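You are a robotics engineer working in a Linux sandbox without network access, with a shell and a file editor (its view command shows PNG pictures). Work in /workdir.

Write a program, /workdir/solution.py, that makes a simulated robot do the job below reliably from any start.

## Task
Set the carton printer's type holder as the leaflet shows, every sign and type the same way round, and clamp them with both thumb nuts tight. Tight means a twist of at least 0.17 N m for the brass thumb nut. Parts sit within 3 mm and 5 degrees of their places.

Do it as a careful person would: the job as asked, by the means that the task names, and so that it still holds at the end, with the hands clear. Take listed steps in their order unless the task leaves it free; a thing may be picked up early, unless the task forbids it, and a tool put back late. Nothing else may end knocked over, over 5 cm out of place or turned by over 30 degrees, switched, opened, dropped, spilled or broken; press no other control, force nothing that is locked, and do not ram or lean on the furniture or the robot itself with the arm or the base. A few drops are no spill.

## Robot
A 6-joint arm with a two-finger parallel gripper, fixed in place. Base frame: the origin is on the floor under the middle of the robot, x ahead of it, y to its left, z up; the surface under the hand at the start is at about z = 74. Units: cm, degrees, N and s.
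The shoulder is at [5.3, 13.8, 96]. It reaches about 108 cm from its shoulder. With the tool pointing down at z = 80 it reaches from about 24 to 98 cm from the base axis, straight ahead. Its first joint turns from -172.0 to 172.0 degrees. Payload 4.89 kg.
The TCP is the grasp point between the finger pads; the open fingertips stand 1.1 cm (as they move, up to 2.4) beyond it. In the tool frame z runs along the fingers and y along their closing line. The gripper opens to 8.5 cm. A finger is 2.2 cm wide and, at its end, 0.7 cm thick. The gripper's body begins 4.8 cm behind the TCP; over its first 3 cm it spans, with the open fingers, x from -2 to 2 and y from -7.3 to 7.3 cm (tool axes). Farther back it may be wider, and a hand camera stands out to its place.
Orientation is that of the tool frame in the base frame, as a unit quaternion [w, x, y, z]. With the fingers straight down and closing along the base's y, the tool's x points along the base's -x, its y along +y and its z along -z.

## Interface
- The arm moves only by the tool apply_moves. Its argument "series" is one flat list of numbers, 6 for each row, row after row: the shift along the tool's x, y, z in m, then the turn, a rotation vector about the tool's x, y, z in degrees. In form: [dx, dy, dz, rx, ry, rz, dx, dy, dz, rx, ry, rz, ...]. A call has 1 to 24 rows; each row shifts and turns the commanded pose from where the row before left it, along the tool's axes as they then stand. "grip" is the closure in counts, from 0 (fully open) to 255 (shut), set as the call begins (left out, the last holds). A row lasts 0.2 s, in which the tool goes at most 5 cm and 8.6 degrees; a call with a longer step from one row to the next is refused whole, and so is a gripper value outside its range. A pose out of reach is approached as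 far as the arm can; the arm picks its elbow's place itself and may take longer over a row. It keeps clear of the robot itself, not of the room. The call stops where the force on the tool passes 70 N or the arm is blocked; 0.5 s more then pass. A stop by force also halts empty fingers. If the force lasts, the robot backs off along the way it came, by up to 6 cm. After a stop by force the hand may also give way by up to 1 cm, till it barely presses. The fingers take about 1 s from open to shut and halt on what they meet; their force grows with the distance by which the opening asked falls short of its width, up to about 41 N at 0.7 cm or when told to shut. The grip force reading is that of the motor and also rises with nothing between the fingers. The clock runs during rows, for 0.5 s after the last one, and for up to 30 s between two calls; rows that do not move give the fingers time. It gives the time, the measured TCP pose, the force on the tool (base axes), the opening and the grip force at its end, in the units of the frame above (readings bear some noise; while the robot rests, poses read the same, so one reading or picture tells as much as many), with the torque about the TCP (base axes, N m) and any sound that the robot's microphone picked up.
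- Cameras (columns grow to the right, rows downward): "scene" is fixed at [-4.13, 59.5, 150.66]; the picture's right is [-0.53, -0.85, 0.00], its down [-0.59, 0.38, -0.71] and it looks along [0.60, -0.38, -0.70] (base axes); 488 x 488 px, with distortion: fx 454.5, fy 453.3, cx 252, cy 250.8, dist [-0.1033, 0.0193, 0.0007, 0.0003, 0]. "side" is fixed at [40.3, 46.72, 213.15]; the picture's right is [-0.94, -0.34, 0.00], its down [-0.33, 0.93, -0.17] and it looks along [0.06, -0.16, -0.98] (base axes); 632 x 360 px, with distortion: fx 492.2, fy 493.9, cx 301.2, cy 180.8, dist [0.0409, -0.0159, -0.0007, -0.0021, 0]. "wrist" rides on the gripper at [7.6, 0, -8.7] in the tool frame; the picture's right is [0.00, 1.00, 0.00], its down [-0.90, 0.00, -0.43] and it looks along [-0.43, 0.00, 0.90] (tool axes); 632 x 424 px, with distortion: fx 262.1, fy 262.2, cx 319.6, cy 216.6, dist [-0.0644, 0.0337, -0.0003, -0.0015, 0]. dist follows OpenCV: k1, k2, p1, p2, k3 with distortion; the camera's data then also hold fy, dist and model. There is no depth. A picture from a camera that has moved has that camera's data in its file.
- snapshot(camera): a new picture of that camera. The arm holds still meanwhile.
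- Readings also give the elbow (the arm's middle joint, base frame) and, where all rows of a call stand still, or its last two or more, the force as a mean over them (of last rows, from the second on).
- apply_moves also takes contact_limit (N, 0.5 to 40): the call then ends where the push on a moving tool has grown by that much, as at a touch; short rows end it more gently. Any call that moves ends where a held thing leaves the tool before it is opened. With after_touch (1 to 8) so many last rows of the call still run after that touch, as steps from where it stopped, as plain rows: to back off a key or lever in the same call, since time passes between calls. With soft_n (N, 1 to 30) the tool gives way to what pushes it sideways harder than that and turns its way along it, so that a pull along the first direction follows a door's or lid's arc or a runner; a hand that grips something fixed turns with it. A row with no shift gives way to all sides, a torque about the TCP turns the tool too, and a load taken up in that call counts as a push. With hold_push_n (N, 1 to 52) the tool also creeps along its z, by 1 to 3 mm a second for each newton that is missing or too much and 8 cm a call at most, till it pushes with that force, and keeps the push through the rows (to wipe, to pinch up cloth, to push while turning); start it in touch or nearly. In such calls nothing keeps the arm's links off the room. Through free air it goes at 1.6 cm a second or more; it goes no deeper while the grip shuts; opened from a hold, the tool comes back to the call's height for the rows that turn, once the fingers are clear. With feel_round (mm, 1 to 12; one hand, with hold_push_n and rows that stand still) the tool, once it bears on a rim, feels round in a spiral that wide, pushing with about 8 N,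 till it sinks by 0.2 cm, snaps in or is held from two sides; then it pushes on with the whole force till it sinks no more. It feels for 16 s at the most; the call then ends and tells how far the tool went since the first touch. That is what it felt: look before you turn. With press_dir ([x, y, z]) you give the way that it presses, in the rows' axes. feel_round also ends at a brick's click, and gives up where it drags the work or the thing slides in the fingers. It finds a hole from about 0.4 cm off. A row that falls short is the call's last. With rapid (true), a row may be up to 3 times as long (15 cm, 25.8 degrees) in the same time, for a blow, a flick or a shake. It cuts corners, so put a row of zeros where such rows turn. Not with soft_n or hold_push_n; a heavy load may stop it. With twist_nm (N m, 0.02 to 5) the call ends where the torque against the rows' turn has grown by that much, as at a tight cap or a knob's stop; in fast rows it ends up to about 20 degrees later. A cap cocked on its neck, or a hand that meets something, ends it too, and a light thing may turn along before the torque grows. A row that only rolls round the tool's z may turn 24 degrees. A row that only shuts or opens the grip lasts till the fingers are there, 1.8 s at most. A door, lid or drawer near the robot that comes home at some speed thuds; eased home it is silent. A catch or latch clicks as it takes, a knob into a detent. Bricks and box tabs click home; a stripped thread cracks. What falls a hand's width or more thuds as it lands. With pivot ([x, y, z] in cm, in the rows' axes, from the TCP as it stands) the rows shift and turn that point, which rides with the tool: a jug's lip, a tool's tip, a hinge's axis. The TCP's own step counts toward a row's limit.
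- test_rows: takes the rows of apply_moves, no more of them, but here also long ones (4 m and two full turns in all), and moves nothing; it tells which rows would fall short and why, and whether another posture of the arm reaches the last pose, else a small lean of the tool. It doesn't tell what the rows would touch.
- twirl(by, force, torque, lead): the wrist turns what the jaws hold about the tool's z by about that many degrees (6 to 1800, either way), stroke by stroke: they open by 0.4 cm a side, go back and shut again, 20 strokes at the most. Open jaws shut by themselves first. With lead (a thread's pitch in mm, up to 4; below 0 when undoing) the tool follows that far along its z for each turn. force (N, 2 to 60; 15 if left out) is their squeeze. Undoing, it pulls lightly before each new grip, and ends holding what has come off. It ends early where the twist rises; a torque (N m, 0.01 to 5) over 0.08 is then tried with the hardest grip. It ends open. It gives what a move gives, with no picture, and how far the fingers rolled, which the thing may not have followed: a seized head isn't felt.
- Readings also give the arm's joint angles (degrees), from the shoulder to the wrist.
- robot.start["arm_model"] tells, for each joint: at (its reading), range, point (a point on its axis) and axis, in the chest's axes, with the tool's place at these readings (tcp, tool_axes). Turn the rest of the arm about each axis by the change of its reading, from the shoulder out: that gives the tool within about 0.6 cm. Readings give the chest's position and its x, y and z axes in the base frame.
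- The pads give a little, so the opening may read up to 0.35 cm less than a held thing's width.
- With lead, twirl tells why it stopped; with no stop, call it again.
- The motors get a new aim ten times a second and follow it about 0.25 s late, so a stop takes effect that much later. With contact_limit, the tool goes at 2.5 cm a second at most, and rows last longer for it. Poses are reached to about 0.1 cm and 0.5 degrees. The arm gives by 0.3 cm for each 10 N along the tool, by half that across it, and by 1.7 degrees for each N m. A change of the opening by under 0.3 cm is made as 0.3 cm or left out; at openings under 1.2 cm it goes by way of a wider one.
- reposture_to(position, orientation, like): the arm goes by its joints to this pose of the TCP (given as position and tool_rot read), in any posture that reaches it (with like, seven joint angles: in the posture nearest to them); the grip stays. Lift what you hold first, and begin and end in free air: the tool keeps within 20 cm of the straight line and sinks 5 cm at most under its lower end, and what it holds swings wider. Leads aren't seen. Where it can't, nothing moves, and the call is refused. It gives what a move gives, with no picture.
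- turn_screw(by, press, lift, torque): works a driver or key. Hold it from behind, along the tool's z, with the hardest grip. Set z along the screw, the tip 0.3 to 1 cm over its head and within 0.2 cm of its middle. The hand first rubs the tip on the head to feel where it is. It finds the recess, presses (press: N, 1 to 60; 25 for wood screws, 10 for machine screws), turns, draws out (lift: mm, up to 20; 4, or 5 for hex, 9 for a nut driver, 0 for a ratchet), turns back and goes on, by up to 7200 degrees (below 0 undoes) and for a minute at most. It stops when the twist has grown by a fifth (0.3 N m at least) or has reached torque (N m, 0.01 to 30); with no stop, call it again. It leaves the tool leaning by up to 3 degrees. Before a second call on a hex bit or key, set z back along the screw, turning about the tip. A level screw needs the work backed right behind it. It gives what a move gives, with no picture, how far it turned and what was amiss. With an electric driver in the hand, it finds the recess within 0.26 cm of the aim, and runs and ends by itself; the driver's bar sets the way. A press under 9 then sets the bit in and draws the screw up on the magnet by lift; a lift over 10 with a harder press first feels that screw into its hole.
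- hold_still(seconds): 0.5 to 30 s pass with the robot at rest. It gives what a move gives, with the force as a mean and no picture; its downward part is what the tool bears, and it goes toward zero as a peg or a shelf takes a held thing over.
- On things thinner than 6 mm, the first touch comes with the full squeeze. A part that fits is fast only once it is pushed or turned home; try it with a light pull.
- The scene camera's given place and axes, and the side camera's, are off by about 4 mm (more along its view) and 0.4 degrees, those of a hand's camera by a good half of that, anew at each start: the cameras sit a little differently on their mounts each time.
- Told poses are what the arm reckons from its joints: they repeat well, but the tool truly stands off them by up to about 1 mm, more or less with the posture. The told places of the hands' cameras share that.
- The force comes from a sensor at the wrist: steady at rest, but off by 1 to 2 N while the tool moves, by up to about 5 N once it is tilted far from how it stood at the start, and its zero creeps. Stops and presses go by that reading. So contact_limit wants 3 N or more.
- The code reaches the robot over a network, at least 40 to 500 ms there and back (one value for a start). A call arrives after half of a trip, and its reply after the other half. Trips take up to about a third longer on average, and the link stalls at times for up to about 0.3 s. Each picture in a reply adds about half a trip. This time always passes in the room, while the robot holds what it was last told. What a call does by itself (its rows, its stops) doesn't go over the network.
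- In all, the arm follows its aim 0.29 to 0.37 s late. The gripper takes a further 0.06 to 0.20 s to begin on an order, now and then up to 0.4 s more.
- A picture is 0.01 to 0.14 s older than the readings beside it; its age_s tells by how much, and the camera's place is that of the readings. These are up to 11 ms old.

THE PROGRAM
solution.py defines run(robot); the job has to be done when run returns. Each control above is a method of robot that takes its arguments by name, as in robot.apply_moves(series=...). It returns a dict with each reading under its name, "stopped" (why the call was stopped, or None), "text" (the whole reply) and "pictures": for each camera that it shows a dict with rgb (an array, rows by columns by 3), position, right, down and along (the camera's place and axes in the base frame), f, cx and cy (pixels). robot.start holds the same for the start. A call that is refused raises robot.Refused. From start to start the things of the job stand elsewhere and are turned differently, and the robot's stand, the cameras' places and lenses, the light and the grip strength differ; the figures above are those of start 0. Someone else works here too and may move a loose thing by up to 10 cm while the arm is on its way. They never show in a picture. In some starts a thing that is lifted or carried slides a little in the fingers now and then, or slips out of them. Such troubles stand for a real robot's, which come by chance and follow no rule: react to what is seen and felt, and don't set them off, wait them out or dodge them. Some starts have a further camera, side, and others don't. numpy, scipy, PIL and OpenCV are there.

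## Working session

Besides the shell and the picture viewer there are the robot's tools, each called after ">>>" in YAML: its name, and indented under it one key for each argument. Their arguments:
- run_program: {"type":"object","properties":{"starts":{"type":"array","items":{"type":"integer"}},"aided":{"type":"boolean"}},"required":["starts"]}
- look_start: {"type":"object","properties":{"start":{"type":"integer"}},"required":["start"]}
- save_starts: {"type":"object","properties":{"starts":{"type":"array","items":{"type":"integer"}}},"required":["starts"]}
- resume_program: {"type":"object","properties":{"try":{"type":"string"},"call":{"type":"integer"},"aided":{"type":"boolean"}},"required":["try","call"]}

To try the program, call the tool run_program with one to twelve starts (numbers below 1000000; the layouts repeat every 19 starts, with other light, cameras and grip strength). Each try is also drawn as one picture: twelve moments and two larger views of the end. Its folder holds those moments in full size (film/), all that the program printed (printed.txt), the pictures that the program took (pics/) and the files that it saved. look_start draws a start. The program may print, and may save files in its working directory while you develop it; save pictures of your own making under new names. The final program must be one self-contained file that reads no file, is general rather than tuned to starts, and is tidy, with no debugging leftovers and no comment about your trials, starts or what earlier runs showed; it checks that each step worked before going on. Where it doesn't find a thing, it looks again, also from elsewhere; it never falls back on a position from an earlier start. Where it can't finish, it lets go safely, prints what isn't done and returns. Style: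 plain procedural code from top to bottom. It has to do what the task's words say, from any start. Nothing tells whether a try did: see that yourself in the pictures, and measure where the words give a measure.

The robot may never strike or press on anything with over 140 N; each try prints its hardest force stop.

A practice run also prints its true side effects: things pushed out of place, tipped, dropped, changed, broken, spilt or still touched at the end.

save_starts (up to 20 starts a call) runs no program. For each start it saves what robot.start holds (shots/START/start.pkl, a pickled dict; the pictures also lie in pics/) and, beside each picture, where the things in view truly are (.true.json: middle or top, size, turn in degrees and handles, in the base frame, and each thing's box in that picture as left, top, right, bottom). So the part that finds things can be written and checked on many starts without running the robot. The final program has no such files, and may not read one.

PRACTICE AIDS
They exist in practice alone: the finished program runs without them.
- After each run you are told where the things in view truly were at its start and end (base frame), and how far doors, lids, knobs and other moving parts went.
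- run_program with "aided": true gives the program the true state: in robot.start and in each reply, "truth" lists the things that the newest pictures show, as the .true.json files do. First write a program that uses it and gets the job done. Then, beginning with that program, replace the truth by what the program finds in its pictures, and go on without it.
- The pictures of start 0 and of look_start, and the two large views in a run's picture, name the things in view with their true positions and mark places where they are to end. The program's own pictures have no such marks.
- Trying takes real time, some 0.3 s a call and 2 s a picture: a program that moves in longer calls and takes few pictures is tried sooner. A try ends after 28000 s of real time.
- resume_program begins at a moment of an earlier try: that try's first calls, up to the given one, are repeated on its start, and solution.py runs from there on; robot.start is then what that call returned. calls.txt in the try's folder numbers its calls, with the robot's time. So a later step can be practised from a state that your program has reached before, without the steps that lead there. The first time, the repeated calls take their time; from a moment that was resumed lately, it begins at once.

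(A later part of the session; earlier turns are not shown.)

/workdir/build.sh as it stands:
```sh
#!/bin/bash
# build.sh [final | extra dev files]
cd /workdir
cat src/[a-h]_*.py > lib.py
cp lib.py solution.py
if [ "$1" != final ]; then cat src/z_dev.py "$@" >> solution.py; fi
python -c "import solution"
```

```bash
cd /workdir && cat src/e_arm.py src/f_look.py
```

```text
# ---------------------------------------------------------------- moving the arm

def tool_pose(position, heading, tilt=0.0):
    """The fingers point down and the camera's side faces the heading; at a tilt of 25 the camera looks straight down."""
    return pose(position, heading) @ nudge((0, 0, 0, 180, 0, 0)) @ nudge((0, 0, 0, 0, tilt, 0))


def told_pose(reply):
    frame = pose(reply["position"])
    frame[:3, :3] = Rotation.from_quat(np.roll(reply["tool_rot"], -1)).as_matrix()
    return frame


def winding(job, tool):
    """The heading of the tool, counted so that no turn passes the last joint's stop, and the degrees left to that stop."""
    x, y = tool[:2, 3] - job.shoulder[:2]
    stop = np.degrees(np.arctan2(y, x) - np.arcsin(min(1.0, 13.5 / np.hypot(x, y))))
    turn = (yaw_of(tool) - stop) % 360
    return stop + turn, min(turn, 360 - turn) - 5


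def overreach(job, tool):
    """By how much a pose lies farther out than the arm reaches with its elbow still a little bent."""
    x, y, z = tool[:3, 3] - 24.2 * tool[:3, 2] - job.shoulder
    return np.sqrt(max(0.0, x * x + y * y - 13.3 ** 2)) - 10.0 - np.sqrt(80.3 ** 2 - z * z)


def between(job, start, end, step=4.0):
    """Poses that lead straight from start to end, one row apart."""
    first, last = winding(job, start)[0], winding(job, end)[0]
    lean = pose((0, 0, 0), -first)[:3, :3] @ start[:3, :3]
    swing = Rotation.from_matrix(lean.T @ pose((0, 0, 0), -last)[:3, :3] @ end[:3, :3]).as_rotvec(degrees=True)
    shift = end[:3, 3] - start[:3, 3]
    count = int(max(np.linalg.norm(shift) / step, np.hypot(last - first, np.linalg.norm(swing)) / 8.0)) + 1
    poses = []
    for part in np.arange(1, count + 1) / count:
        frame = pose(start[:3, 3] + part * shift, first + part * (last - first))
        frame[:3, :3] = frame[:3, :3] @ lean @ Rotation.from_rotvec(part * swing, degrees=True).as_matrix()
        poses.append(frame)
    return poses


def command(job, control, **arguments):
    """Calls one of the robot's controls, and keeps track of the tool and of what it holds."""
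    reply = getattr(job.robot, control)(**arguments)
    job.tool, job.gap = told_pose(reply), reply["finger_gap"]
    error = np.linalg.inv(job.aim) @ job.tool
    turn = Rotation.from_matrix(error[:3, :3]).as_rotvec(degrees=True)
    if reply["stopped"] or np.abs(error[:3, 3]).max() > 0.1 or np.abs(turn).max() > 0.5:
        job.aim = job.tool
    if job.held and (job.gap < job.held.width - 0.4 or "left the tool" in (reply["stopped"] or "")):
        name, job.held = job.held.name, None
        job.astray[name] = job.tool[:2, 3]
        raise Setback(f"{name} slipped out of the fingers")
    return reply


def move(job, waypoints, step=4.0, **options):
    """Goes through the waypoints; returns why the arm stopped early, or None."""
    poses = [job.aim]
    for waypoint in waypoints:
        if not np.allclose(waypoint, poses[-1], atol=0.003):
            poses += between(job, poses[-1], waypoint, step) + [waypoint]
    for first in range(0, len(poses) - 1, 24):
        rows, previous = [], job.aim
        for frame in poses[first + 1:first + 25]:
            change = np.linalg.inv(previous) @ frame
            rows += [*(change[:3, 3] / 100), *Rotation.from_matrix(change[:3, :3]).as_rotvec(degrees=True)]
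            previous = frame
        job.aim = previous
        stopped = command(job, "apply_moves", series=[float(value) for value in rows], **options)["stopped"]
        if stopped:
            return stopped
        if np.linalg.norm(job.tool[:3, 3] - previous[:3, 3]) > 0.4:
            return "the pose is out of reach"
    return None


def lower(job, height, step, limit):
    """Goes straight down to a height of the TCP; returns True if it met something on the way."""
    return move(job, [at_height(job.aim, height)], step, contact_limit=limit) is not None


def set_fingers(job, gap):
    command(job, "apply_moves", series=[0.0] * 6, grip=int(np.clip(round(255 * (1 - gap / 8.5)), 0, 255)))


def load_boxes(job, tool):
    return boxes_of(job.held.name, tool @ job.held.offset) if job.held else []


def obstacles(job, but=None):
    return [box for name, frame in job.things.items() if name != but for box in boxes_of(name, frame)]


def cruising(job, tool):
    """The pose, raised as far as it takes for hand and load to pass over everything but the leaflet."""
    highest = max([TABLE + POCKET_FLOOR + PIECE_TOP] + [frame[2, 3] + top[2] for frame, _, top in obstacles(job, "leaflet")])
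    lowest = undersides(hand_boxes(tool, 0.0) + load_boxes(job, tool))[:, 2].min()
    return at_height(tool, tool[2, 3] + max(0.0, highest + HEADROOM - lowest))


def travel(job, target):
    """Rises, crosses to the target, round the leaflet if need be, and sinks to it."""
    leaflet = job.things.get("leaflet")
    ends = [cruising(job, job.aim), cruising(job, target)]
    routes = [ends]
    if leaflet is not None:
        for distance in (8, 14, 20):
            pulled = [pose(-leaflet[:3, 1] * max(0.0, local(leaflet, end[:3, 3])[1] + distance)) @ end for end in ends]
            routes.append([ends[0], *pulled, ends[1]])

    def room(route):
        tools = [tool for start, end in zip(route, route[1:]) for tool in between(job, start, end)]
        points = np.vstack([undersides(hand_boxes(tool, job.gap) + load_boxes(job, tool)) for tool in tools])
        return min(1.5, clearance(points, boxes_of("leaflet", leaflet)))

    stopped = move(job, [*(max(routes, key=room) if len(routes) > 1 else ends), target])
    if stopped:
        raise Setback(f"the arm was stopped on its way: {stopped}")


def rise(job):
    move(job, [cruising(job, job.aim)])


# ---------------------------------------------------------------- looking round

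def look(job):
    """A picture of the wrist camera, placed by the tool's pose and the camera's mount."""
    view = make_view(job.robot.snapshot(camera="wrist")["pictures"]["wrist"])
    view.tool = pose(job.tool[:3, 3])
    view.tool[:3, :3] = view.frame[:3, :3] @ drawn_mount()[:3, :3].T
    view.frame = view.tool @ job.mount
    view.solids = hand_boxes(view.tool, job.gap)[:-1]
    if "leaflet" in job.things:
        view.solids += boxes_of("leaflet", job.things["leaflet"])
    return view


def drawn_mount():
    frame = pose(CAMERA_PLACE)
    frame[:3, :3] = Rotation.from_matrix(CAMERA_AXES).as_matrix()
    return frame


def look_down(job, place, height, heading):
    """A picture from a height above a place on the table, or from as near to that as the arm gets."""
    for turn in (0, 60, -60):
        tool = tool_pose((0, 0, 0), heading + turn, 10)
        tool[:3, 3] = (*place[:2], TABLE + height) - tool[:3, :3] @ CAMERA_PLACE
        outward = tool[:2, 3] - job.shoulder[:2]
        distance = np.linalg.norm(outward)
        tool[:2, 3] += outward / distance * (max(0.0, 30 - distance) - max(0.0, overreach(job, tool)))
        if winding(job, tool)[1] > 15:
            break
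    travel(job, tool)
    return look(job)


def find_holder(job):
    """Places the holder, and the leaflet behind it, well enough for a close look."""
    scene = make_view(job.robot.start["pictures"]["scene"])
    sightings = spot_holder(scene, (58, 10), 60)
    move(job, [at_height(job.aim, max(job.aim[2, 3], TABLE + 33))])
    for place in [sighting[:2, 3] for sighting in sightings[:1]] + [(60, 30), (60, 0), (60, -30), (40, 50)]:
        view = look_down(job, place, 41, yaw_of(sightings[0]) - 90 if sightings else 180)
        for frame in spot_holder(view, place, 35)[:1]:
            holder, share = fit(view, holder_edges(), frame, (0.4, 0.4, 0.2, 0, 0, 2), (4, 3, 2))
            if share > 0.5:
                job.things["holder"] = at_height(holder, TABLE)
                leaflets = [holder @ np.linalg.inv(rough) @ edge for rough in sightings[:1]
                            for edge in spot_leaflet(scene, rough)] or spot_leaflet(view, holder)
                job.things["leaflet"] = leaflets[0] if leaflets else holder @ pose((0, 10, 0))
                return
    raise Unfinished("the type holder was not found")


def calibrate(job):
    """Finds how the camera sits on the hand, and the holder's exact pose, from pictures taken from three sides."""
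    holder, sightings = job.things["holder"], []
    for turn in (180, 270, 0):
        tool = tool_pose((0, 0, 0), yaw_of(holder) + turn)
        tool[:3, 3] = apply(holder, (0, 0, 12.5)) - 3 * tool[:3, 0]
        if winding(job, tool)[1] > 15:
            travel(job, tool)
            view = look(job)
            frame, share = fit(view, holder_edges(), holder, (0.4, 0.4, 0.3, 0.5, 0.5, 1), (7, 4, 2))
            if share > 0.5:
                sightings.append((view, find_edges(view, holder_edges(), frame, 2)))
    if len(sightings) < 2:
        find_holder(job)
        raise Setback("the holder was not where it had been seen")

    def placed(values):
        return holder @ pose((*values[6:8], 0), values[8])

    def errors(values):
        mount = drawn_mount() @ nudge(values[:6])
        return np.concatenate([misses(view, found, placed(values), view.tool @ mount) + values[9]
                               for view, found in sightings] + [2 * values[:6]])

    values = least_squares(errors, np.zeros(10), loss="soft_l1", f_scale=0.3).x
    job.mount, job.things["holder"] = drawn_mount() @ nudge(values[:6]), placed(values)


def spot(job, view, names, middle, radius, base):
    """Those of the named things that the picture shows at about the height base."""
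    seen = {}
    if set(names) & set(PIECES):
        seen.update(spot_pieces(view, middle, radius, base))
    if "bar" in names:
        seen.update(spot_bar(view, middle, radius, base))
    if set(names) & set(NUTS):
        for nut in spot_nuts(view, middle, radius, base):
            owners = {name: apart(nut, job.things[name]) if name in job.things else 4.0 for name in NUTS if name not in seen}
            if owners:
                seen[min(owners, key=owners.get)] = nut
    return {name: frame for name, frame in seen.items() if name in names}


def take_stock(job, view, middle, radius):
    """Notes where the things that lie on the table are, and returns their names."""
    loose = [name for name in [*PARTS, "T"]
             if name not in job.done and not (name in job.things and raised(job.things[name]))]
    seen = {name: frame for name, frame in spot(job, view, loose, middle, radius, TABLE).items()
            if (np.abs(local(job.things["holder"], frame[:3, 3])[:2]) > PLATE).any()}
    job.things.update(seen)
    return set(seen)


def survey(job, names, wide=False):
    """Looks over the table from above until the named things are known."""
    places = [(22, 4), (22, -18), (-22, -18), (-22, 4)]
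    if wide:
        places += [(-45, 15), (-45, -15), (0, -28), (0, 3), (45, -15), (45, 15)]
    holder = job.things["holder"]
    for x, y in places:
        if all(name in job.things for name in names):
            return
        place = apply(holder, (x, y, 0))
        take_stock(job, look_down(job, place, 39, yaw_of(holder) - 90), place, 36)


def height_of(name):
    return NUT_TOP if name in NUTS else BAR_FLAT if name == "bar" else PIECE_TOP


def relocate(job, name, place):
    """Looks round a place from several sides for a thing that may lie on top of others; two sightings give its height."""
    rays, heading = [], yaw_of(job.things["holder"]) - 90
    for side in (0, 180, 90, 270):
        view = look_down(job, apply(pose((*place, 0), heading + side), (0, 8, 0)), 27, heading)
        for base in TABLE + np.array([0.0, FRAME_TOP, POCKET_FLOOR + PIECE_TOP]):
            frame = spot(job, view, [name], place, 18, base).get(name)
            if frame is not None:
                ray = apply(frame, (0, 0, height_of(name))) - view.frame[:3, 3]
                rays.append((frame, ray[:2] / ray[2]))
                break
        if len(rays) > 1:
            (first, slope), (second, other) = rays[-2:]
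            gap = second[:2, 3] - first[:2, 3] + slope * (first[2, 3] - TABLE) - other * (second[2, 3] - TABLE)
            level = gap @ (slope - other) / np.sum((slope - other) ** 2)
            if np.linalg.norm(gap - level * (slope - other)) < 0.6 and -1 < level < 7:
                base = TABLE + level * (level > 0.5)
                job.things[name] = pose((*(first[:2, 3] + slope * (base - first[2, 3])), base), yaw_of(first))
                return


def search(job, names):
    """Finds again what has gone astray, and looks all over the table if none of the named things is known."""
    while job.astray:
        name, place = job.astray.popitem()
        job.things.pop(name, None)
        relocate(job, name, place)
    for name in names:
        if not any(name in job.things for name in names):
            survey(job, [name], wide=True)
    if not any(name in job.things for name in names):
        raise Unfinished(f"not found: {', '.join(names)}")


def in_pocket(job, name, view):
    """Whether the picture shows the piece in its pocket, the right way round."""
    pocket = job.things["holder"] @ pose((*POCKETS[name], POCKET_FLOOR))
    frame, share = fit(view, piece_edges(name), pocket, (0.3, 0.3, 0, 0, 0, 3), (4, 2))
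    return share > 0.6 and apart(frame, pocket) < 0.3 and abs(wrap(yaw_of(frame) - yaw_of(pocket))) < 4


def follow_holder(job, view):
    """The holder's pose as this picture shows it. Where its frame is hidden, the pieces in it vouch for it."""
    holder = job.things["holder"]
    solids = load_boxes(job, view.tool) + [box for name in job.done for box in boxes_of(name, job.things[name])]
    frame, share = fit(view, holder_edges(), holder, (0.07, 0.07, 0, 0, 0, 0.15), (4, 2), solids)
    if share > 0.5:
        return frame
    if any(in_pocket(job, name, view) for name in job.done.intersection(POCKETS)):
        return holder
    raise Setback("the holder is not where it was")
```

```bash
cd /workdir && cat src/g_handle.py src/h_job.py
```

```text
# ---------------------------------------------------------------- picking up and putting down

def ways_to_grip(name):
    """Grips as (turn, width, shift along x, height of the fingertips, spare opening, drawback)."""
    if name in NUTS:
        return [(turn, 2 * NUT_RADIUS, 0.0, height, spare, 0.5 * (height - 0.4) + 0.1 * (1.6 - spare))
                for turn in range(0, 360, 20) for height in (0.4, 0.7) for spare in (1.6, 0.8)]
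    if name == "bar":
        return [(turn, 0.6, shift, BAR_FLAT + 0.2, spare, 0.1 * (1.6 - spare))
                for turn, shift in ((0, 2.0), (180, -2.0)) for spare in (1.6, 0.9)]
    x, y = half_body(name)
    return [(turn, 2 * x if turn % 180 else 2 * y, shift, height, spare,
             0.2 * abs(shift) + 0.3 * (height - 1.2) + 0.2 * (1.6 - spare) + (0.5 if turn % 180 else 0.0))
            for turn in (0, 180, 90, 270) for shift in ((0.0,) if turn % 180 else (0.0, -0.4 * x, 0.4 * x))
            for height in (1.2, 1.8) for spare in (1.6, 0.8)]


def best_grip(job, names):
    """Of all grips on the named things, the one with room for the hand and the shortest way.
    What lies on top of other things comes first. The hand leans only for what is too far away otherwise."""
    grips = []
    for name in names:
        frame = job.things[name]
        near = [box for box in obstacles(job, name) if clearance(frame[None, :3, 3], [box]) < 16]
        far = overreach(job, tool_pose((*frame[:2, 3], HOVER), 0)) > -2
        for (turn, width, shift, height, spare, drawback), tilt in product(ways_to_grip(name), TILTS if far else (0,)):
            tool = tool_pose((0, 0, 0), yaw_of(frame) + turn, tilt)
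            pads = apply(frame, (shift, 0, height + 0.8 * abs(tool[2, 2]) + 1.1 * abs(tool[2, 0])))
            tool[:3, 3] = pads - (fingertips(width) - 0.8) * tool[:3, 2]
            heading, left = winding(job, tool)
            if left > 12 and overreach(job, at_height(tool, HOVER)) < 0:
                room = clearance(undersides(hand_boxes(tool, width + spare)), near)
                way = 0.002 * apart(tool, job.aim) + 0.0004 * abs(heading - winding(job, job.aim)[0])
                score = min(room, 0.6) - drawback - 0.05 * abs(tilt) - way + 9 * raised(frame)
                grips.append(SimpleNamespace(name=name, tool=tool, width=width, opening=width + spare,
                                             turn=turn, tilt=tilt, score=score))
    if not grips:
        raise Unfinished(f"out of reach: {', '.join(names)}")
    return max(grips, key=lambda grip: grip.score)


def approach(job, names):
    """Hovers over one of the named things till a fresh picture confirms the grip on it."""
    fresh = set()
    for _ in range(8):
        search(job, names)
        grip = best_grip(job, [name for name in names if name in job.things])
        if grip.name in fresh and apart(grip.tool, job.aim) < 3 and abs(wrap(yaw_of(grip.tool) - yaw_of(job.aim))) < 25:
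            return grip
        if abs(job.gap - grip.opening) > 0.3:
            set_fingers(job, grip.opening)
        place, base = job.things[grip.name][:2, 3], job.things[grip.name][2, 3]
        travel(job, at_height(grip.tool, HOVER + base - TABLE))
        view = look(job)
        fresh = take_stock(job, view, place, 14)
        if raised(job.things[grip.name]):
            seen = spot(job, view, [grip.name], place, 14, base)
            job.things.update(seen)
            fresh.update(seen)
        if grip.name not in fresh:
            print(f"{grip.name} is not where it was")
            job.astray[grip.name], fresh = place, set()
    raise Setback("no steady sight of the next part")


def grasp(job, grip):
    frame = job.things[grip.name]
    if abs(job.gap - grip.opening) > 0.3:
        set_fingers(job, grip.opening)
    job.astray[grip.name] = frame[:2, 3]
    travel(job, cruising(job, grip.tool))
    if lower(job, grip.tool[2, 3], 0.5, 6) and job.tool[2, 3] > grip.tool[2, 3] + 0.15:
        raise Setback(f"the fingers met something on their way down to {grip.name}")
    set_fingers(job, 0.0)
    if abs(job.gap - grip.width) > 0.3:
        set_fingers(job, max(grip.opening, job.gap + 0.8))
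        raise Setback(f"the fingers did not close on {grip.name} as they should")
    del job.things[grip.name], job.astray[grip.name]
    offset = np.linalg.inv(tool_pose(job.tool[:3, 3], yaw_of(frame) + grip.turn, grip.tilt)) @ frame
    offset[1, 3] = 0.0
    job.held = SimpleNamespace(name=grip.name, width=job.gap, offset=offset, tilt=grip.tilt)


def pick(job, names):
    """Lifts one of the named things, held so that it can go straight into the holder."""
    grip = approach(job, names)
    awkward = grip.tilt or raised(job.things[grip.name]) or (grip.name in PIECES and grip.turn % 180)
    grasp(job, grip)
    if awkward:
        raise Setback(f"{grip.name} lay awkwardly and is taken afresh from a free place")
    if grip.name in NUTS:
        job.held.offset[:3, :3] = tool_pose((0, 0, 0), 0)[:3, :3]
    measure_load(job, look(job), (1, 0, 0))
    rise(job)


def measure_load(job, view, way):
    """Finds where the held thing sits between the fingers. One picture can't tell the two ways along the pads apart,
    so the level one is measured while the thing stands on the table, and the upright one, in which it may slide, later."""
    name = job.held.name
    edges = nut_edges() if name in NUTS else bar_edges() if name == "bar" else piece_edges(name)
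    play = (*(0.4 * np.abs(way) + (0, 0.05, 0)), 0, 0, 0.15)
    best = (None, 0.0)
    for slide in (0, 0.3, -0.3, 0.6, -0.6, 0.9, 1.2):
        sighting = fit(view, edges, view.tool @ job.held.offset @ pose(slide * np.array(way)), play, (6, 3, 2))
        best = max(best, sighting, key=lambda pair: pair[1])
        if best[1] > 0.8:
            break
    if best[1] < 0.55:
        raise Setback(f"{name} does not sit square in the fingers")
    job.held.offset = np.linalg.inv(view.tool) @ best[0]


def let_go(job, spare):
    held, job.held = job.held, None
    job.things[held.name] = job.tool @ held.offset
    set_fingers(job, held.width + spare)
    rise(job)


def set_aside(job):
    """Puts the held thing down on a free part of the table."""
    holder, held = job.things["holder"], job.held
    boxes = [(frame, (*low[:2], -50), high) for frame, low, high in obstacles(job)]
    spots = [tool_pose(apply(holder, (x, y, 0)), yaw_of(holder) + 180, held.tilt)
             for x in range(-27, 28, 3) for y in range(-18, 4, 3)]

    def merit(tool):
        room = clearance(undersides(hand_boxes(tool, 7.0)[:4] + load_boxes(job, tool)) - (0, 0, 10), boxes)
        return min(3.0, room) - 0.01 * apart(tool, job.aim) - max(0.0, overreach(job, tool) + 8)

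    travel(job, cruising(job, max(spots, key=merit)))
    lower_load(job, -1.0, 0.3, 5)
    let_go(job, 1.2)
    job.things[held.name] = pose((*job.things[held.name][:2, 3], TABLE), yaw_of(job.things[held.name]))


def line_up(job, place, height, turn):
    """Brings the held thing over a place in the holder, its underside at a height, by pictures that show both."""
    holder = job.things["holder"]

    def aim():
        return holder @ pose((*place, height), turn) @ np.linalg.inv(job.held.offset)

    travel(job, cruising(job, aim()))
    for _ in range(4):
        view = look(job)
        measure_load(job, view, (0, 0, -1))
        holder = follow_holder(job, view)
        error = np.linalg.inv(view.tool) @ aim()
        if np.abs(error[:2, 3]).max() < 0.07 and abs(error[2, 3]) < 0.25 and abs(yaw_of(error)) < 0.6:
            return
        job.aim = view.tool
        move(job, [at_height(aim(), max(job.aim[2, 3], aim()[2, 3]))])
        if lower(job, aim()[2, 3], 0.5, 5) and underside_height(job) > height + 0.2:
            raise Setback(f"{job.held.name} met something on its way down")


def underside_height(job):
    return (job.tool @ job.held.offset)[2, 3] - TABLE


def lower_load(job, height, step, limit):
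    """Lowers the held thing till its underside is at a height over the table or it meets something."""
    lower(job, job.tool[2, 3] + height - underside_height(job), step, limit)


def feel_in(job, push):
    command(job, "apply_moves", series=[0.0] * 24, hold_push_n=push, feel_round=3)
    job.aim = job.tool


# ---------------------------------------------------------------- the steps of the leaflet

def top_height(job, place, expected):
    """Feels with shut fingers how high something stands over the table at a place in the holder."""
    holder = job.things["holder"]
    set_fingers(job, 0.0)
    tools = [tool_pose(apply(holder, (*place, 0)), yaw_of(holder) + turn) for turn in (0, 180)]
    travel(job, cruising(job, min(tools, key=lambda tool: abs(winding(job, tool)[0] - winding(job, job.aim)[0]))))
    lower(job, TABLE + expected - 0.4 + fingertips(0), 0.1, 6)
    height = job.tool[2, 3] - fingertips(0) - TABLE
    rise(job)
    return height


def stands_flat(job, name):
    return top_height(job, POCKETS[name], POCKET_FLOOR + PIECE_TOP) < POCKET_FLOOR + PIECE_TOP + 0.16


def set_piece(job, names):
    """Sets one more of the named pieces into its pocket."""
    pick(job, [name for name in names if name not in job.done])
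    name = job.held.name
    line_up(job, POCKETS[name], FRAME_TOP + 0.4, 0)
    lower_load(job, POCKET_FLOOR - 0.3, 0.1, 5)
    if underside_height(job) > POCKET_FLOOR + 0.12:
        feel_in(job, 8)
    if underside_height(job) > POCKET_FLOOR + 0.35:
        raise Setback(f"{name} has not found its pocket")
    let_go(job, 0.8)
    move(job, [at_height(job.aim, HOVER + 1)])
    if not (in_pocket(job, name, look(job)) and stands_flat(job, name)):
        job.astray[name] = job.things[name][:2, 3]
        raise Setback(f"{name} has not gone home in its pocket")
    job.done.add(name)


def strike_off(job, names):
    for name in names:
        job.done.remove(name)
        job.astray[name] = job.things[name][:2, 3]
    if names:
        raise Setback(f"not properly seated: {', '.join(names)}")


def check_pockets(job):
    """Looks at all pockets from above and strikes off what does not sit in its own."""
    holder = job.things["holder"]
    view = look_down(job, holder[:2, 3], 26, yaw_of(holder) - 90)
    strike_off(job, [name for name in POCKETS if not in_pocket(job, name, view)])


def set_bar(job):
    pick(job, ["bar"])
    middle = np.mean(STUDS, axis=0)
    turned = wrap(yaw_of(job.tool @ job.held.offset) - yaw_of(job.things["holder"]))
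    line_up(job, middle, STUD_TOP + 0.5, 180 * (abs(turned) > 90))
    lower_load(job, BAR_SEAT + 0.6, 0.12, 6)
    if underside_height(job) > BAR_SEAT + 1.0:
        feel_in(job, 10)
    if underside_height(job) > BAR_SEAT + 1.0:
        raise Setback("the bar has not gone on to the studs")
    let_go(job, 0.7)
    seat = top_height(job, middle, BAR_SEAT + BAR_TOP) - BAR_TOP
    job.things["bar"] = job.things["holder"] @ pose((*middle, seat))
    if seat > BAR_SEAT + 0.18:
        grasp(job, best_grip(job, ["bar"]))
        set_aside(job)
        strike_off(job, [name for name in POCKETS if not stands_flat(job, name)])
        raise Setback("the bar did not lie flat on the pieces' feet")
    job.done.add("bar")


def set_nut(job, stud):
    pick(job, [name for name in NUTS if name not in job.done])
    name, holder = job.held.name, job.things["holder"]
    heading = yaw_of(holder) + 180 * (stud[0] > 0)
    line_up(job, stud, STUD_TOP + 0.4, heading - yaw_of(holder))
    lower_load(job, STUD_TOP - 0.6, 0.1, 5)
    feel_in(job, 8)
    if underside_height(job) > STUD_TOP - 0.25:
        raise Setback("the nut has not found the stud")
    job.held = None
    screw_down(job)
    rise(job)
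    job.things[name] = holder @ pose((*stud, BAR_SEAT + BAR_FLAT))
    job.done.add(name)


def screw_down(job):
    for _ in range(5):
        if command(job, "twirl", by=1800, lead=1.0, torque=TWIST)["stopped"]:
            break
    job.aim = job.tool


def recover(job):
    """Gets the hand empty and clear of everything."""
    for _ in range(2):
        try:
            rise(job)
            if job.held:
                set_aside(job)
            elif job.astray:
                move(job, [at_height(job.aim, max(job.aim[2, 3], HOVER + 2))])
            return
        except Setback as setback:
            print(setback)


def next_step(job):
    if not job.done.issuperset(BLOCKS):
        set_piece(job, BLOCKS)
    elif not job.done.issuperset(TYPES):
        set_piece(job, TYPES)
    elif "bar" not in job.done:
        check_pockets(job)
        set_bar(job)
    else:
        set_nut(job, STUDS[len(job.done.intersection(NUTS))])


def persist(job, step):
    for _ in range(TRIES):
        try:
            return step(job)
        except Setback as setback:
            print(setback)
            recover(job)
    raise Unfinished(f"a step failed {TRIES} times over")


def do_job(job):
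    find_holder(job)
    persist(job, calibrate)
    survey(job, [*PIECES, "bar", *NUTS])
    for _ in range(2 * len(PARTS)):
        if not job.done.issuperset(PARTS):
            persist(job, next_step)
    persist(job, check_pockets)


def run(robot):
    tool = told_pose(robot.start)
    job = SimpleNamespace(robot=robot, tool=tool, aim=tool, gap=robot.start["finger_gap"], mount=drawn_mount(),
                          shoulder=np.add(robot.start["chest position"], robot.start["arm_model"]["point"][0]),
                          things={}, done=set(), held=None, astray={})
    try:
        do_job(job)
    except (Unfinished, robot.Refused) as reason:
        print(f"Giving up: {reason}")
        recover(job)
    undone = [name for name in PARTS if name not in job.done]
    print(f"Not done: {', '.join(undone)}" if undone else "The holder is set and clamped.")
```

```bash
cd /workdir && cat src/z_dev.py src/x_dropstat.py src/x_notwirl.py ed.py rp.py ds.py t15.py r15.sh show.sh at.sh; ls runs; nproc; free -g
```

```text
# ======== DEV ONLY
import pickle as _pk, time as _time
np.set_printoptions(suppress=True, precision=2, linewidth=200)
import builtins as _b
def _dp(*a):
    with open('dev.txt', 'a') as f: _b.print(*a, file=f)
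def print(*a):
    _dp(*a); _b.print('#%d' % _state.n, *a)
_log = []; _state = SimpleNamespace(clock=0.0, n=0, truth={}, t0=_time.time())
_NM = {'umbrella': 'umbrella block', 'glass': 'glass block', 'arrows': 'arrows block', '2': 'figure two type', 'F': 'letter ef type', '7': 'figure seven type', '4': 'figure four type', 'R': 'letter ar type', 'T': 'letter tee type', 'bar': 'clamp bar', 'holder': 'type holder', 'one nut': 'brass thumb nut', 'other nut': 'brass thumb nut'}
class _Rec:
    def __init__(s, robot): s._r = robot; s.start = robot.start; s.Refused = robot.Refused; s.n = 0; s._save('start', {}, robot.start)
    def _save(s, k, a, r):
        with open('log.pkl', 'ab') as f: _pk.dump((k, a, r), f)
    def __getattr__(s, k):
        def f(**a):
            r = getattr(s._r, k)(**a); s.n += 1; _state.n = s.n; s._save(k, a, r)
            if r.get('truth'): _state.truth = r['truth']
            if k == 'snapshot': _dp('   #%d snap' % s.n)
            else:
                _state.clock = r['clock']; t = told_pose(r)
                _dp('   #%d %.0fs %s %s -> %s h%.1f gap %.2f F%s %s' % (s.n, r['clock'], k[:5], {x: (len(y) // 6 if x == 'series' else y) for x, y in a.items()}, t[:3, 3], yaw_of(t), r['finger_gap'], r['wrist_force'], (r['stopped'] or '')[:70]), r.get('fingers rolled', ''))
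            return r
        return f
def _pp(f): return 'None' if f is None else '%s y%.1f l%.1f' % (f[:3, 3], yaw_of(f), lean_of(f))
def _true(name):
    return [(t['centre'], t['yaw'], t['tilt']) for t in _state.truth if t['name'] == _NM.get(name)]
def _wrap(name, show):
    g = globals()[name]
    def f(*a, **k):
        r = g(*a, **k); _dp(' ' + name, show(r, *a)); return r
    f.__name__ = name; globals()[name] = f
_lastfit = [0]
_fit0 = fit
def fit(*a, **k):
    r = _fit0(*a, **k); _lastfit[:] = [r[1], r[0]]; return r
_wrap('calibrate', lambda r, j: '%s %s %s leaflet %s' % (j.mount[:3, 3], Rotation.from_matrix((np.linalg.inv(drawn_mount()) @ j.mount)[:3, :3]).as_rotvec(degrees=True), _pp(j.things['holder']), _pp(np.linalg.inv(j.things['holder']) @ j.things['leaflet'])))
_wrap('take_stock', lambda r, j, *a: '; '.join('%s %s' % (n, _pp(j.things[n])) for n in r))
_wrap('approach', lambda g, j, *a: '%s turn %d tilt %d open %.1f score %.2f %s true %s' % (g.name, g.turn, g.tilt, g.opening, g.score, _pp(j.things[g.name]), _true(g.name)))
_wrap('relocate', lambda r, j, n, p: '%s %s true %s' % (n, _pp(j.things.get(n)), _true(n)))
_wrap('measure_load', lambda r, j, v, w: '%s q%.2f true %s' % (_pp(j.held.offset), _lastfit[0], _true(j.held.name)))
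_wrap('follow_holder', lambda r, j, v: '%s q%.2f' % (_pp(None if r is None else np.linalg.inv(j.things['holder']) @ r), _lastfit[0]))
_wrap('underside_height', lambda r, j: '%.2f' % r)
_wrap('top_height', lambda r, *a: '%.2f' % r)
_wrap('in_pocket', lambda r, j, n, v: '%s %s %s q%.2f true %s' % (n, r, _pp(np.linalg.inv(j.things['holder'] @ pose((*POCKETS[n], POCKET_FLOOR))) @ _lastfit[1]), _lastfit[0], _true(n)))
def _slid(r, j, v):
    x = j.held.offset[2, 3]
    if not hasattr(j.held, '_x'): j.held._x = x
    if abs(x - j.held._x) > 0.12: print('DEV slid', j.held.name, '%.2f -> %.2f' % (j.held._x, x), _true(j.held.name)); j.held._x = x
    return ''
_ml = measure_load
def measure_load(j, v, *a):
    r = _ml(j, v, *a); _slid(r, j, v); return r
_run0 = run
def run(robot):
    _run0(_Rec(robot)); print('real time %.0f' % (_time.time() - _state.t0))

import random as _random
def _circle(job, place, height):
    views = []
    for turn in (180, 270, 0, 90):
        tool = tool_pose((0, 0, 0), yaw_of(job.things["holder"]) + turn)
        tool[:3, 3] = np.array([*place, TABLE + height]) - 1 * tool[:3, 0]
        lf = job.things['leaflet']
        for _ in range(20):
            if clearance(undersides(hand_boxes(tool, 8.5)), boxes_of('leaflet', lf)) > 2: break
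            tool[:3, 3] -= lf[:3, 1]
        out = tool[:2, 3] - job.shoulder[:2]; tool[:2, 3] -= out / np.linalg.norm(out) * max(0, overreach(job, tool))
        if winding(job, tool)[1] > 15:
            travel(job, tool); views.append(look(job))
    return views
def do_job(job):
    rng = _random.Random(int(abs(job.robot.start['position'][0] * 1000)))
    find_holder(job); persist(job, calibrate); survey(job, [*PIECES, "bar", *NUTS])
    n = rng.choice([0, 2, 3, 4, 5, 6, 7, 8, 9]); print('normal', n)
    globals()['stands_flat'] = lambda *a: True
    while len(job.done) < n: persist(job, next_step)
    k = 0
    for name in [x for x in PARTS if x not in job.done]:
        for rep in range(2):
            try:
                pick(job, [name])
                place = POCKETS[name] if name in POCKETS else (0, -0.4) if name == 'bar' else STUDS[NUTS.index(name)]
                holder = job.things['holder']
                turn = 0 if name in POCKETS else 180 * (abs(wrap(yaw_of(job.tool @ job.held.offset) - yaw_of(holder))) > 90) if name == 'bar' else 180 * (place[0] > 0)
                target = cruising(job, holder @ pose((*place, 2), turn) @ np.linalg.inv(job.held.offset))
                path = [job.aim] + between(job, job.aim, target)
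                near = [q for q, p in enumerate(path) if apart(p, target) < 15]; i = max(0, rng.choice(near) - 1)
                move(job, [path[i]])
                held, job.held = job.held, None
                move(job, [path[min(i + 3, len(path) - 1)]], grip=int(255 * (1 - (held.width + 1.0) / 8.5)))
                place = job.tool[:2, 3]
                move(job, [at_height(job.aim, job.aim[2, 3] + 5)])
                set_fingers(job, 8.5)
                views = _circle(job, place, 20 if name == 'bar' else 14)
                tr = [t for t in _state.truth if t['name'] == _NM[name]]
                tr.sort(key=lambda t: np.hypot(*(t['centre'][:2] - place)) + 50 * any(np.hypot(*(t['centre'][:2] - job.things[o][:2, 3])) < 0.6 for o in NUTS if o in job.things and name in NUTS))
                t = tr[0]
                print('DROP', name, 'row %d/%d' % (i + 2, len(path)), 'in holder frame', local(holder, t['centre'])[:2], 'z', t['foot_top_z'], 'tilt', t['tilt'], 'off %.1f' % np.hypot(*(t['centre'][:2] - place)))
                for v in views: v.rgb = v.rgb.astype(np.uint8)
                _pk.dump(dict(name=name, place=place, things=dict(job.things), done=set(job.done), views=views, truth=_state.truth, t=t), open('drop%02d.pkl' % k, 'wb')); k += 1
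                job.things[name] = pose((*t['centre'][:2], TABLE), t['yaw'])
                if t['tilt'] > 2 or t['foot_top_z'][0] > 74.2:
                    job.things[name] = pose((*t['centre'][:2], max(74.4, t['foot_top_z'][1] - height_of(name))), t['yaw'])
                    break
            except (Setback, Unfinished) as e:
                print('X', e); recover(job); job.astray.clear(); break
        job.done.add(name)
def screw_down(job):
    set_fingers(job, 3.5)
def sub(f,a,b):
    f='/workdir/src/'+f; s=open(f).read(); assert s.count(a)==1,(f,a,s.count(a)); open(f,'w').write(s.replace(a,b))
def fn(f,name,new):
    """replaces a top-level function"""
    import re
    f='/workdir/src/'+f; s=open(f).read()
    m=re.search(r'^def %s\(.*?(?=^\S|\Z)'%name,s,re.S|re.M) 
    m=re.search(r'^def %s\(.*?\n(?=\n\n|\Z)'%name,s,re.S|re.M); assert m,name
    rest=s[m.end():]
    open(f,'w').write(s[:m.start()]+(new.strip('\n')+'\n'+rest if new else rest.lstrip('\n')))
"""Replays a run's log through the run's own solution.py; hooks may look at the state."""
import pickle,importlib.util,sys,io,contextlib,numpy as np
np.set_printoptions(suppress=True,precision=2,linewidth=200)
def load_log(run):
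    L=[]
    with open(f'runs/{run}/log.pkl','rb') as f:
        while True:
            try: L.append(pickle.load(f))
            except EOFError: return L
class End(Exception): pass
class Fake:
    class Refused(Exception): pass
    def __init__(s,L): s.L=L; s.start=L[0][2]; s.n=0; s.truth=[]
    def __getattr__(s,k):
        def f(**a):
            s.n+=1
            if s.n>=len(s.L): raise End
            kk,aa,r=s.L[s.n]; assert kk==k,(s.n,kk,k)
            if r.get('truth'): s.truth=r['truth']
            return r
        return f
def module(run):
    src=open(f'runs/{run}/solution.py').read().split('# ======== DEV ONLY')[0]
    import types; m=types.ModuleType('m'); exec(src,m.__dict__); return m
def hook(m,name,after):
    g=getattr(m,name)
    def f(*a,**k):
        r=g(*a,**k); after(r,*a,**k); return r
    f.__name__=name; setattr(m,name,f)
def play(m,run):
    R=Fake(load_log(run))
    try: m.run(R)
    except End: pass
import pickle,glob,numpy as np,cv2
import lib as S
from tv import save,NM
def samples(pat='runs/01[78]_*/drop*.pkl'):
    out=[]
    for f in sorted(glob.glob(pat)):
        d=pickle.load(open(f,'rb')); d['f']=f
        for v in d['views']: v.rgb=v.rgb.astype(np.float32)
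        out.append(d)
    return out
def crop(v,c,r=6,n=150):
    p=S.project(v,np.array(c,float)); k=r*v.focal[0]/np.linalg.norm(v.frame[:3,3]-c)
    M=np.array([[2*k/n,0,p[0]-k],[0,2*k/n,p[1]-k]])
    return cv2.warpAffine(v.rgb,M,(n,n),flags=cv2.INTER_CUBIC|cv2.WARP_INVERSE_MAP)
if __name__=='__main__':
    D=[d for d in samples() if d['t']['tilt']>1 or d['t']['foot_top_z'][0]>74.2]
    rows=[]
    for d in D:
        t=[crop(v,d['t']['centre'],15 if d['name']=='bar' else 4.5,125) for v in d['views']]; t+= [t[0]*0]*(4-len(t))
        im=np.hstack(t); cv2.putText(im,'%s %d'%(d['name'],d['t']['tilt']),(3,14),0,0.5,(255,255,0),1); rows.append(im)
    print(len(rows)); rows+=[rows[0]*0]*(-len(rows)%3)
    save('a0.png',np.vstack([np.hstack(rows[k:k+3]) for k in range(0,len(rows),3)]))
from ds import *
import sys,time
from lib import *
def draw(v,name,F,c,r,n=125):
    im=crop(v,c,r,n); p0=project(v,np.array(c,float)); k=r*v.focal[0]/np.linalg.norm(v.frame[:3,3]-c)
    for f,lo,hi in boxes_of(name,F):
        C=np.array(list(product(*zip(lo,hi)))); P=((project(v,apply(f,C))-p0+k)*n/2/k*16).astype(int)
        for i in range(8):
            for b in (1,2,4):
                if not i&b: cv2.line(im,tuple(map(int,P[i])),tuple(map(int,P[i|b])),(0,255,0) if i&1 else (255,0,255),1,shift=4)
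    return im
if __name__=='__main__':
  D=samples(); half=int(sys.argv[1]); runs=sorted({d['f'].split('/')[1] for d in D})[half::2]; res={}
  for run in runs:
    fix={}
    for d in [d for d in D if run in d['f']]:
        name=d['name']; fix.pop(name,None); th={**d['things'],**fix}; th.pop(name,None); t=time.time()
        F,q=locate(name,d['views'],th,d['place']); fix[name]=F
        T=d['t']; c=apply(F,(0,0,top_of(name)/2)); tilt=np.degrees(np.arccos(np.clip(F[2,2],-1,1)))
        print(d['f'][9:-4],'%-9s q %.2f'%(name,q),'err',(c-T['centre']-(0.04,0.13,0)).round(1),'tilt %.0f/%d'%(tilt,T['tilt']),'dyaw %.0f'%wrap(yaw_of(F)-T['yaw']),'z %.1f'%T['centre'][2],'%.0fs'%(time.time()-t),flush=True)
        res[d['f']]=F
  pickle.dump(res,open(f'loc{half}.pkl','wb'))
export OMP_NUM_THREADS=1; (python t15.py 0 $@ > o0.txt 2>&1 & python t15.py 1 $@ > o1.txt 2>&1; wait); cat o0.txt o1.txt | sort -k2,2 -s | cut -c6-
#!/bin/bash
# show.sh run from to
sed -n "${2:-1},${3:-9999}p" runs/$1/dev.txt | sed "s/stopped in row \([0-9]*\): the force on the tool changed by as much as was as.*/STOP r\1/; s/stopped in row 4: it sank and bears again.*/SANK/; s/'series': //; s/'contact_limit'/cl/; s/apply //" | cut -c1-${4:-190}
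#!/bin/bash
# at.sh run call lines width
n=$(grep -n "  #$2 " runs/$1/dev.txt | head -1 | cut -d: -f1); ./show.sh $1 $n $((n+$3)) ${4:-170}
002_start8
003_start0
004_start0
005_start0
006_start0
007_start0
008_start0
009_start0
010_start0
011_start0
013_start0
014_start1
014_start2
014_start3
014_start4
015_start10
015_start5
015_start6
015_start7
015_start8
015_start9
016_start11
016_start12
016_start13
016_start18
016_start7
016_start9
017_start10
017_start14
017_start15
017_start16
017_start17
017_start6
018_start10
018_start14
018_start15
018_start16
018_start17
018_start18
2
               total        used        free      shared  buff/cache   available
Mem:               3           0           3           0           0           3
Swap:              0           0           0
```

```bash
cd /workdir && cat o0.txt o1.txt | head -60; ls runs/016* | head; cat start0/pics/000_scene.true.json 2>/dev/null | head -c 1500
```

```text
start6/drop00 one nut   q 0.80 err [-0.  -0.1 -0. ] tilt 0/0 dyaw -43 z 74.7 12s
start6/drop01 one nut   q 0.76 err [-0.1 -0.1 -0. ] tilt 0/0 dyaw -64 z 74.7 11s
start6/drop02 one nut   q 0.74 err [-0.1  0.  -0. ] tilt 0/0 dyaw -40 z 74.7 11s
start6/drop03 other nut q 0.62 err [-2.1  6.5  1.1] tilt 180/0 dyaw 162 z 74.7 12s
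start14/drop00 R         q 0.59 err [ 0.  -0.2  0. ] tilt 0/0 dyaw 0 z 75.5 10s
start14/drop01 R         q 0.48 err [-0.  -0.2 -0.1] tilt 0/0 dyaw 0 z 77.1 10s
start14/drop02 bar       q 0.65 err [ 0.   0.1 -0. ] tilt 2/2 dyaw -1 z 79.3 12s
start14/drop03 one nut   q 0.81 err [ 0.1 -0.  -0. ] tilt 0/0 dyaw 102 z 74.7 8s
start14/drop04 one nut   q 0.49 err [ 0.1 -0.1 -0.1] tilt 133/133 dyaw 129 z 75.4 9s
start14/drop05 other nut q 0.61 err [-0.  -0.   0.1] tilt 0/0 dyaw -48 z 76.3 12s
start16/drop00 2         q 0.53 err [ 0.  -0.1 -0. ] tilt 0/0 dyaw 0 z 76.6 12s
start16/drop01 7         q 0.65 err [-0.1 -0.1 -0.1] tilt 0/0 dyaw -0 z 77.1 12s
start16/drop02 4         q 0.44 err [-0.2 -0.1  0.6] tilt 53/50 dyaw -180 z 78.4 11s
start16/drop03 R         q 0.72 err [-0.1 -0.1 -0.1] tilt 179/180 dyaw 179 z 75.5 11s
start16/drop04 bar       q 1.06 err [-0.3 -0.2  0. ] tilt 0/0 dyaw -180 z 74.9 12s
start16/drop05 bar       q 0.30 err [ 0.3  0.3 -0. ] tilt 132/132 dyaw -180 z 74.9 13s
start16/drop06 one nut   q 0.76 err [-0.1 -0.2 -0. ] tilt 180/180 dyaw -4 z 74.7 12s
start16/drop07 other nut q 0.71 err [-0.1 -0.  -0.1] tilt 0/0 dyaw 154 z 76.3 12s
start18/drop00 bar       q 1.10 err [-0.2 -0.2  0. ] tilt 0/0 dyaw -0 z 74.9 12s
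start18/drop01 bar       q 0.72 err [-0.  -0.2  0.1] tilt 0/0 dyaw -0 z 79.0 12s
start18/drop02 one nut   q 0.69 err [-0.1 -0.1 -0. ] tilt 180/180 dyaw -113 z 75.8 9s
start18/drop03 other nut q 0.82 err [ 0.  -0.1 -0. ] tilt 0/0 dyaw -150 z 74.7 12s
start18/drop04 other nut q 0.68 err [ 0.1 -0.1 -0.3] tilt 180/167 dyaw -92 z 76.1 12s
start10/drop00 umbrella  q 0.60 err [-0.1 -0.1  0.1] tilt 20/19 dyaw -1 z 76.2 13s
start10/drop01 glass     q 0.61 err [-0.1 -0.1 -0. ] tilt 34/32 dyaw 1 z 78.1 13s
start10/drop02 arrows    q 0.69 err [ 0. -0. -0.] tilt 14/15 dyaw -0 z 76.3 13s
start10/drop03 2         q 0.78 err [-0.1 -0.3 -0.1] tilt 178/180 dyaw 1 z 75.5 12s
start10/drop04 F         q 0.20 err [ 0.  -0.7  0.1] tilt 74/57 dyaw 77 z 76.4 10s
start10/drop05 7         q 0.57 err [-0.1 -0.1 -0.1] tilt 0/0 dyaw 0 z 77.1 10s
start10/drop06 4         q 0.61 err [-0.1 -0.1  0. ] tilt 0/0 dyaw -1 z 75.5 10s
start10/drop07 4         q 0.64 err [-0.1 -0.1  0. ] tilt 0/0 dyaw 1 z 75.5 9s
start10/drop08 R         q 0.46 err [-0.1  0.1  1.3] tilt 0/0 dyaw -1 z 75.5 11s
start10/drop09 one nut   q 0.73 err [-0.1 -0.1 -0. ] tilt 0/0 dyaw -3 z 75.8 10s
start10/drop10 other nut q 0.75 err [-0.  -0.1 -0. ] tilt 180/180 dyaw -110 z 74.7 13s
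start15/drop00 2         q 0.65 err [-0.1 -0.1  0. ] tilt 89/90 dyaw -6 z 75.4 11s
start15/drop01 bar       q 1.10 err [-0.2 -0.2  0. ] tilt 0/0 dyaw -0 z 74.9 13s
start15/drop02 bar       q 0.44 err [ 0.1  0.1 -0. ] tilt 132/132 dyaw -0 z 74.9 12s
start15/drop03 one nut   q 0.53 err [ 0.   0.  -0.1] tilt 90/90 dyaw 179 z 75.3 9s
start15/drop04 other nut q 0.79 err [-0.  -0.1 -0. ] tilt 180/180 dyaw 167 z 74.7 12s
start17/drop00 F         q 0.56 err [-0.1 -0.3  0. ] tilt 0/0 dyaw -2 z 75.5 10s
start17/drop01 F         q 0.56 err [-0.  -0.1 -0.1] tilt 0/0 dyaw 0 z 77.1 10s
start17/drop02 7         q 0.65 err [ 0.  -0.2  0. ] tilt 90/90 dyaw 163 z 75.4 11s
start17/drop03 4         q 0.63 err [ 0.1 -0.1 -0. ] tilt 0/0 dyaw -0 z 76.6 10s
start17/drop04 R         q 0.67 err [ 0.  -0.2  0. ] tilt 90/90 dyaw 79 z 75.4 11s
start17/drop05 bar       q 1.11 err [-0.2 -0.1  0. ] tilt 0/0 dyaw 180 z 74.9 12s
start17/drop06 bar       q 1.04 err [0.  0.1 0. ] tilt 0/132 dyaw 1 z 74.9 12s
start17/drop07 one nut   q 0.47 err [ 14.5 -22.9   1.2] tilt 0/0 dyaw -84 z 74.7 11s
runs/016_start11:
calls.txt
dev.txt
film
film.png
log.pkl
pics
printed.txt
solution.py
```

View /workdir/start0/pics/000_scene.png

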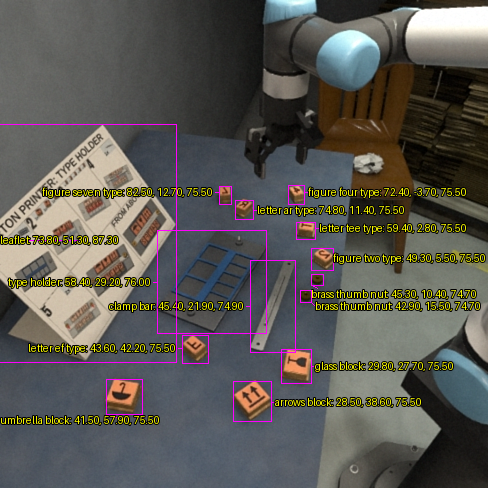

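```bash
cd /workdir && ./build.sh && wc -l solution.py
```

```text
1402 solution.py
```

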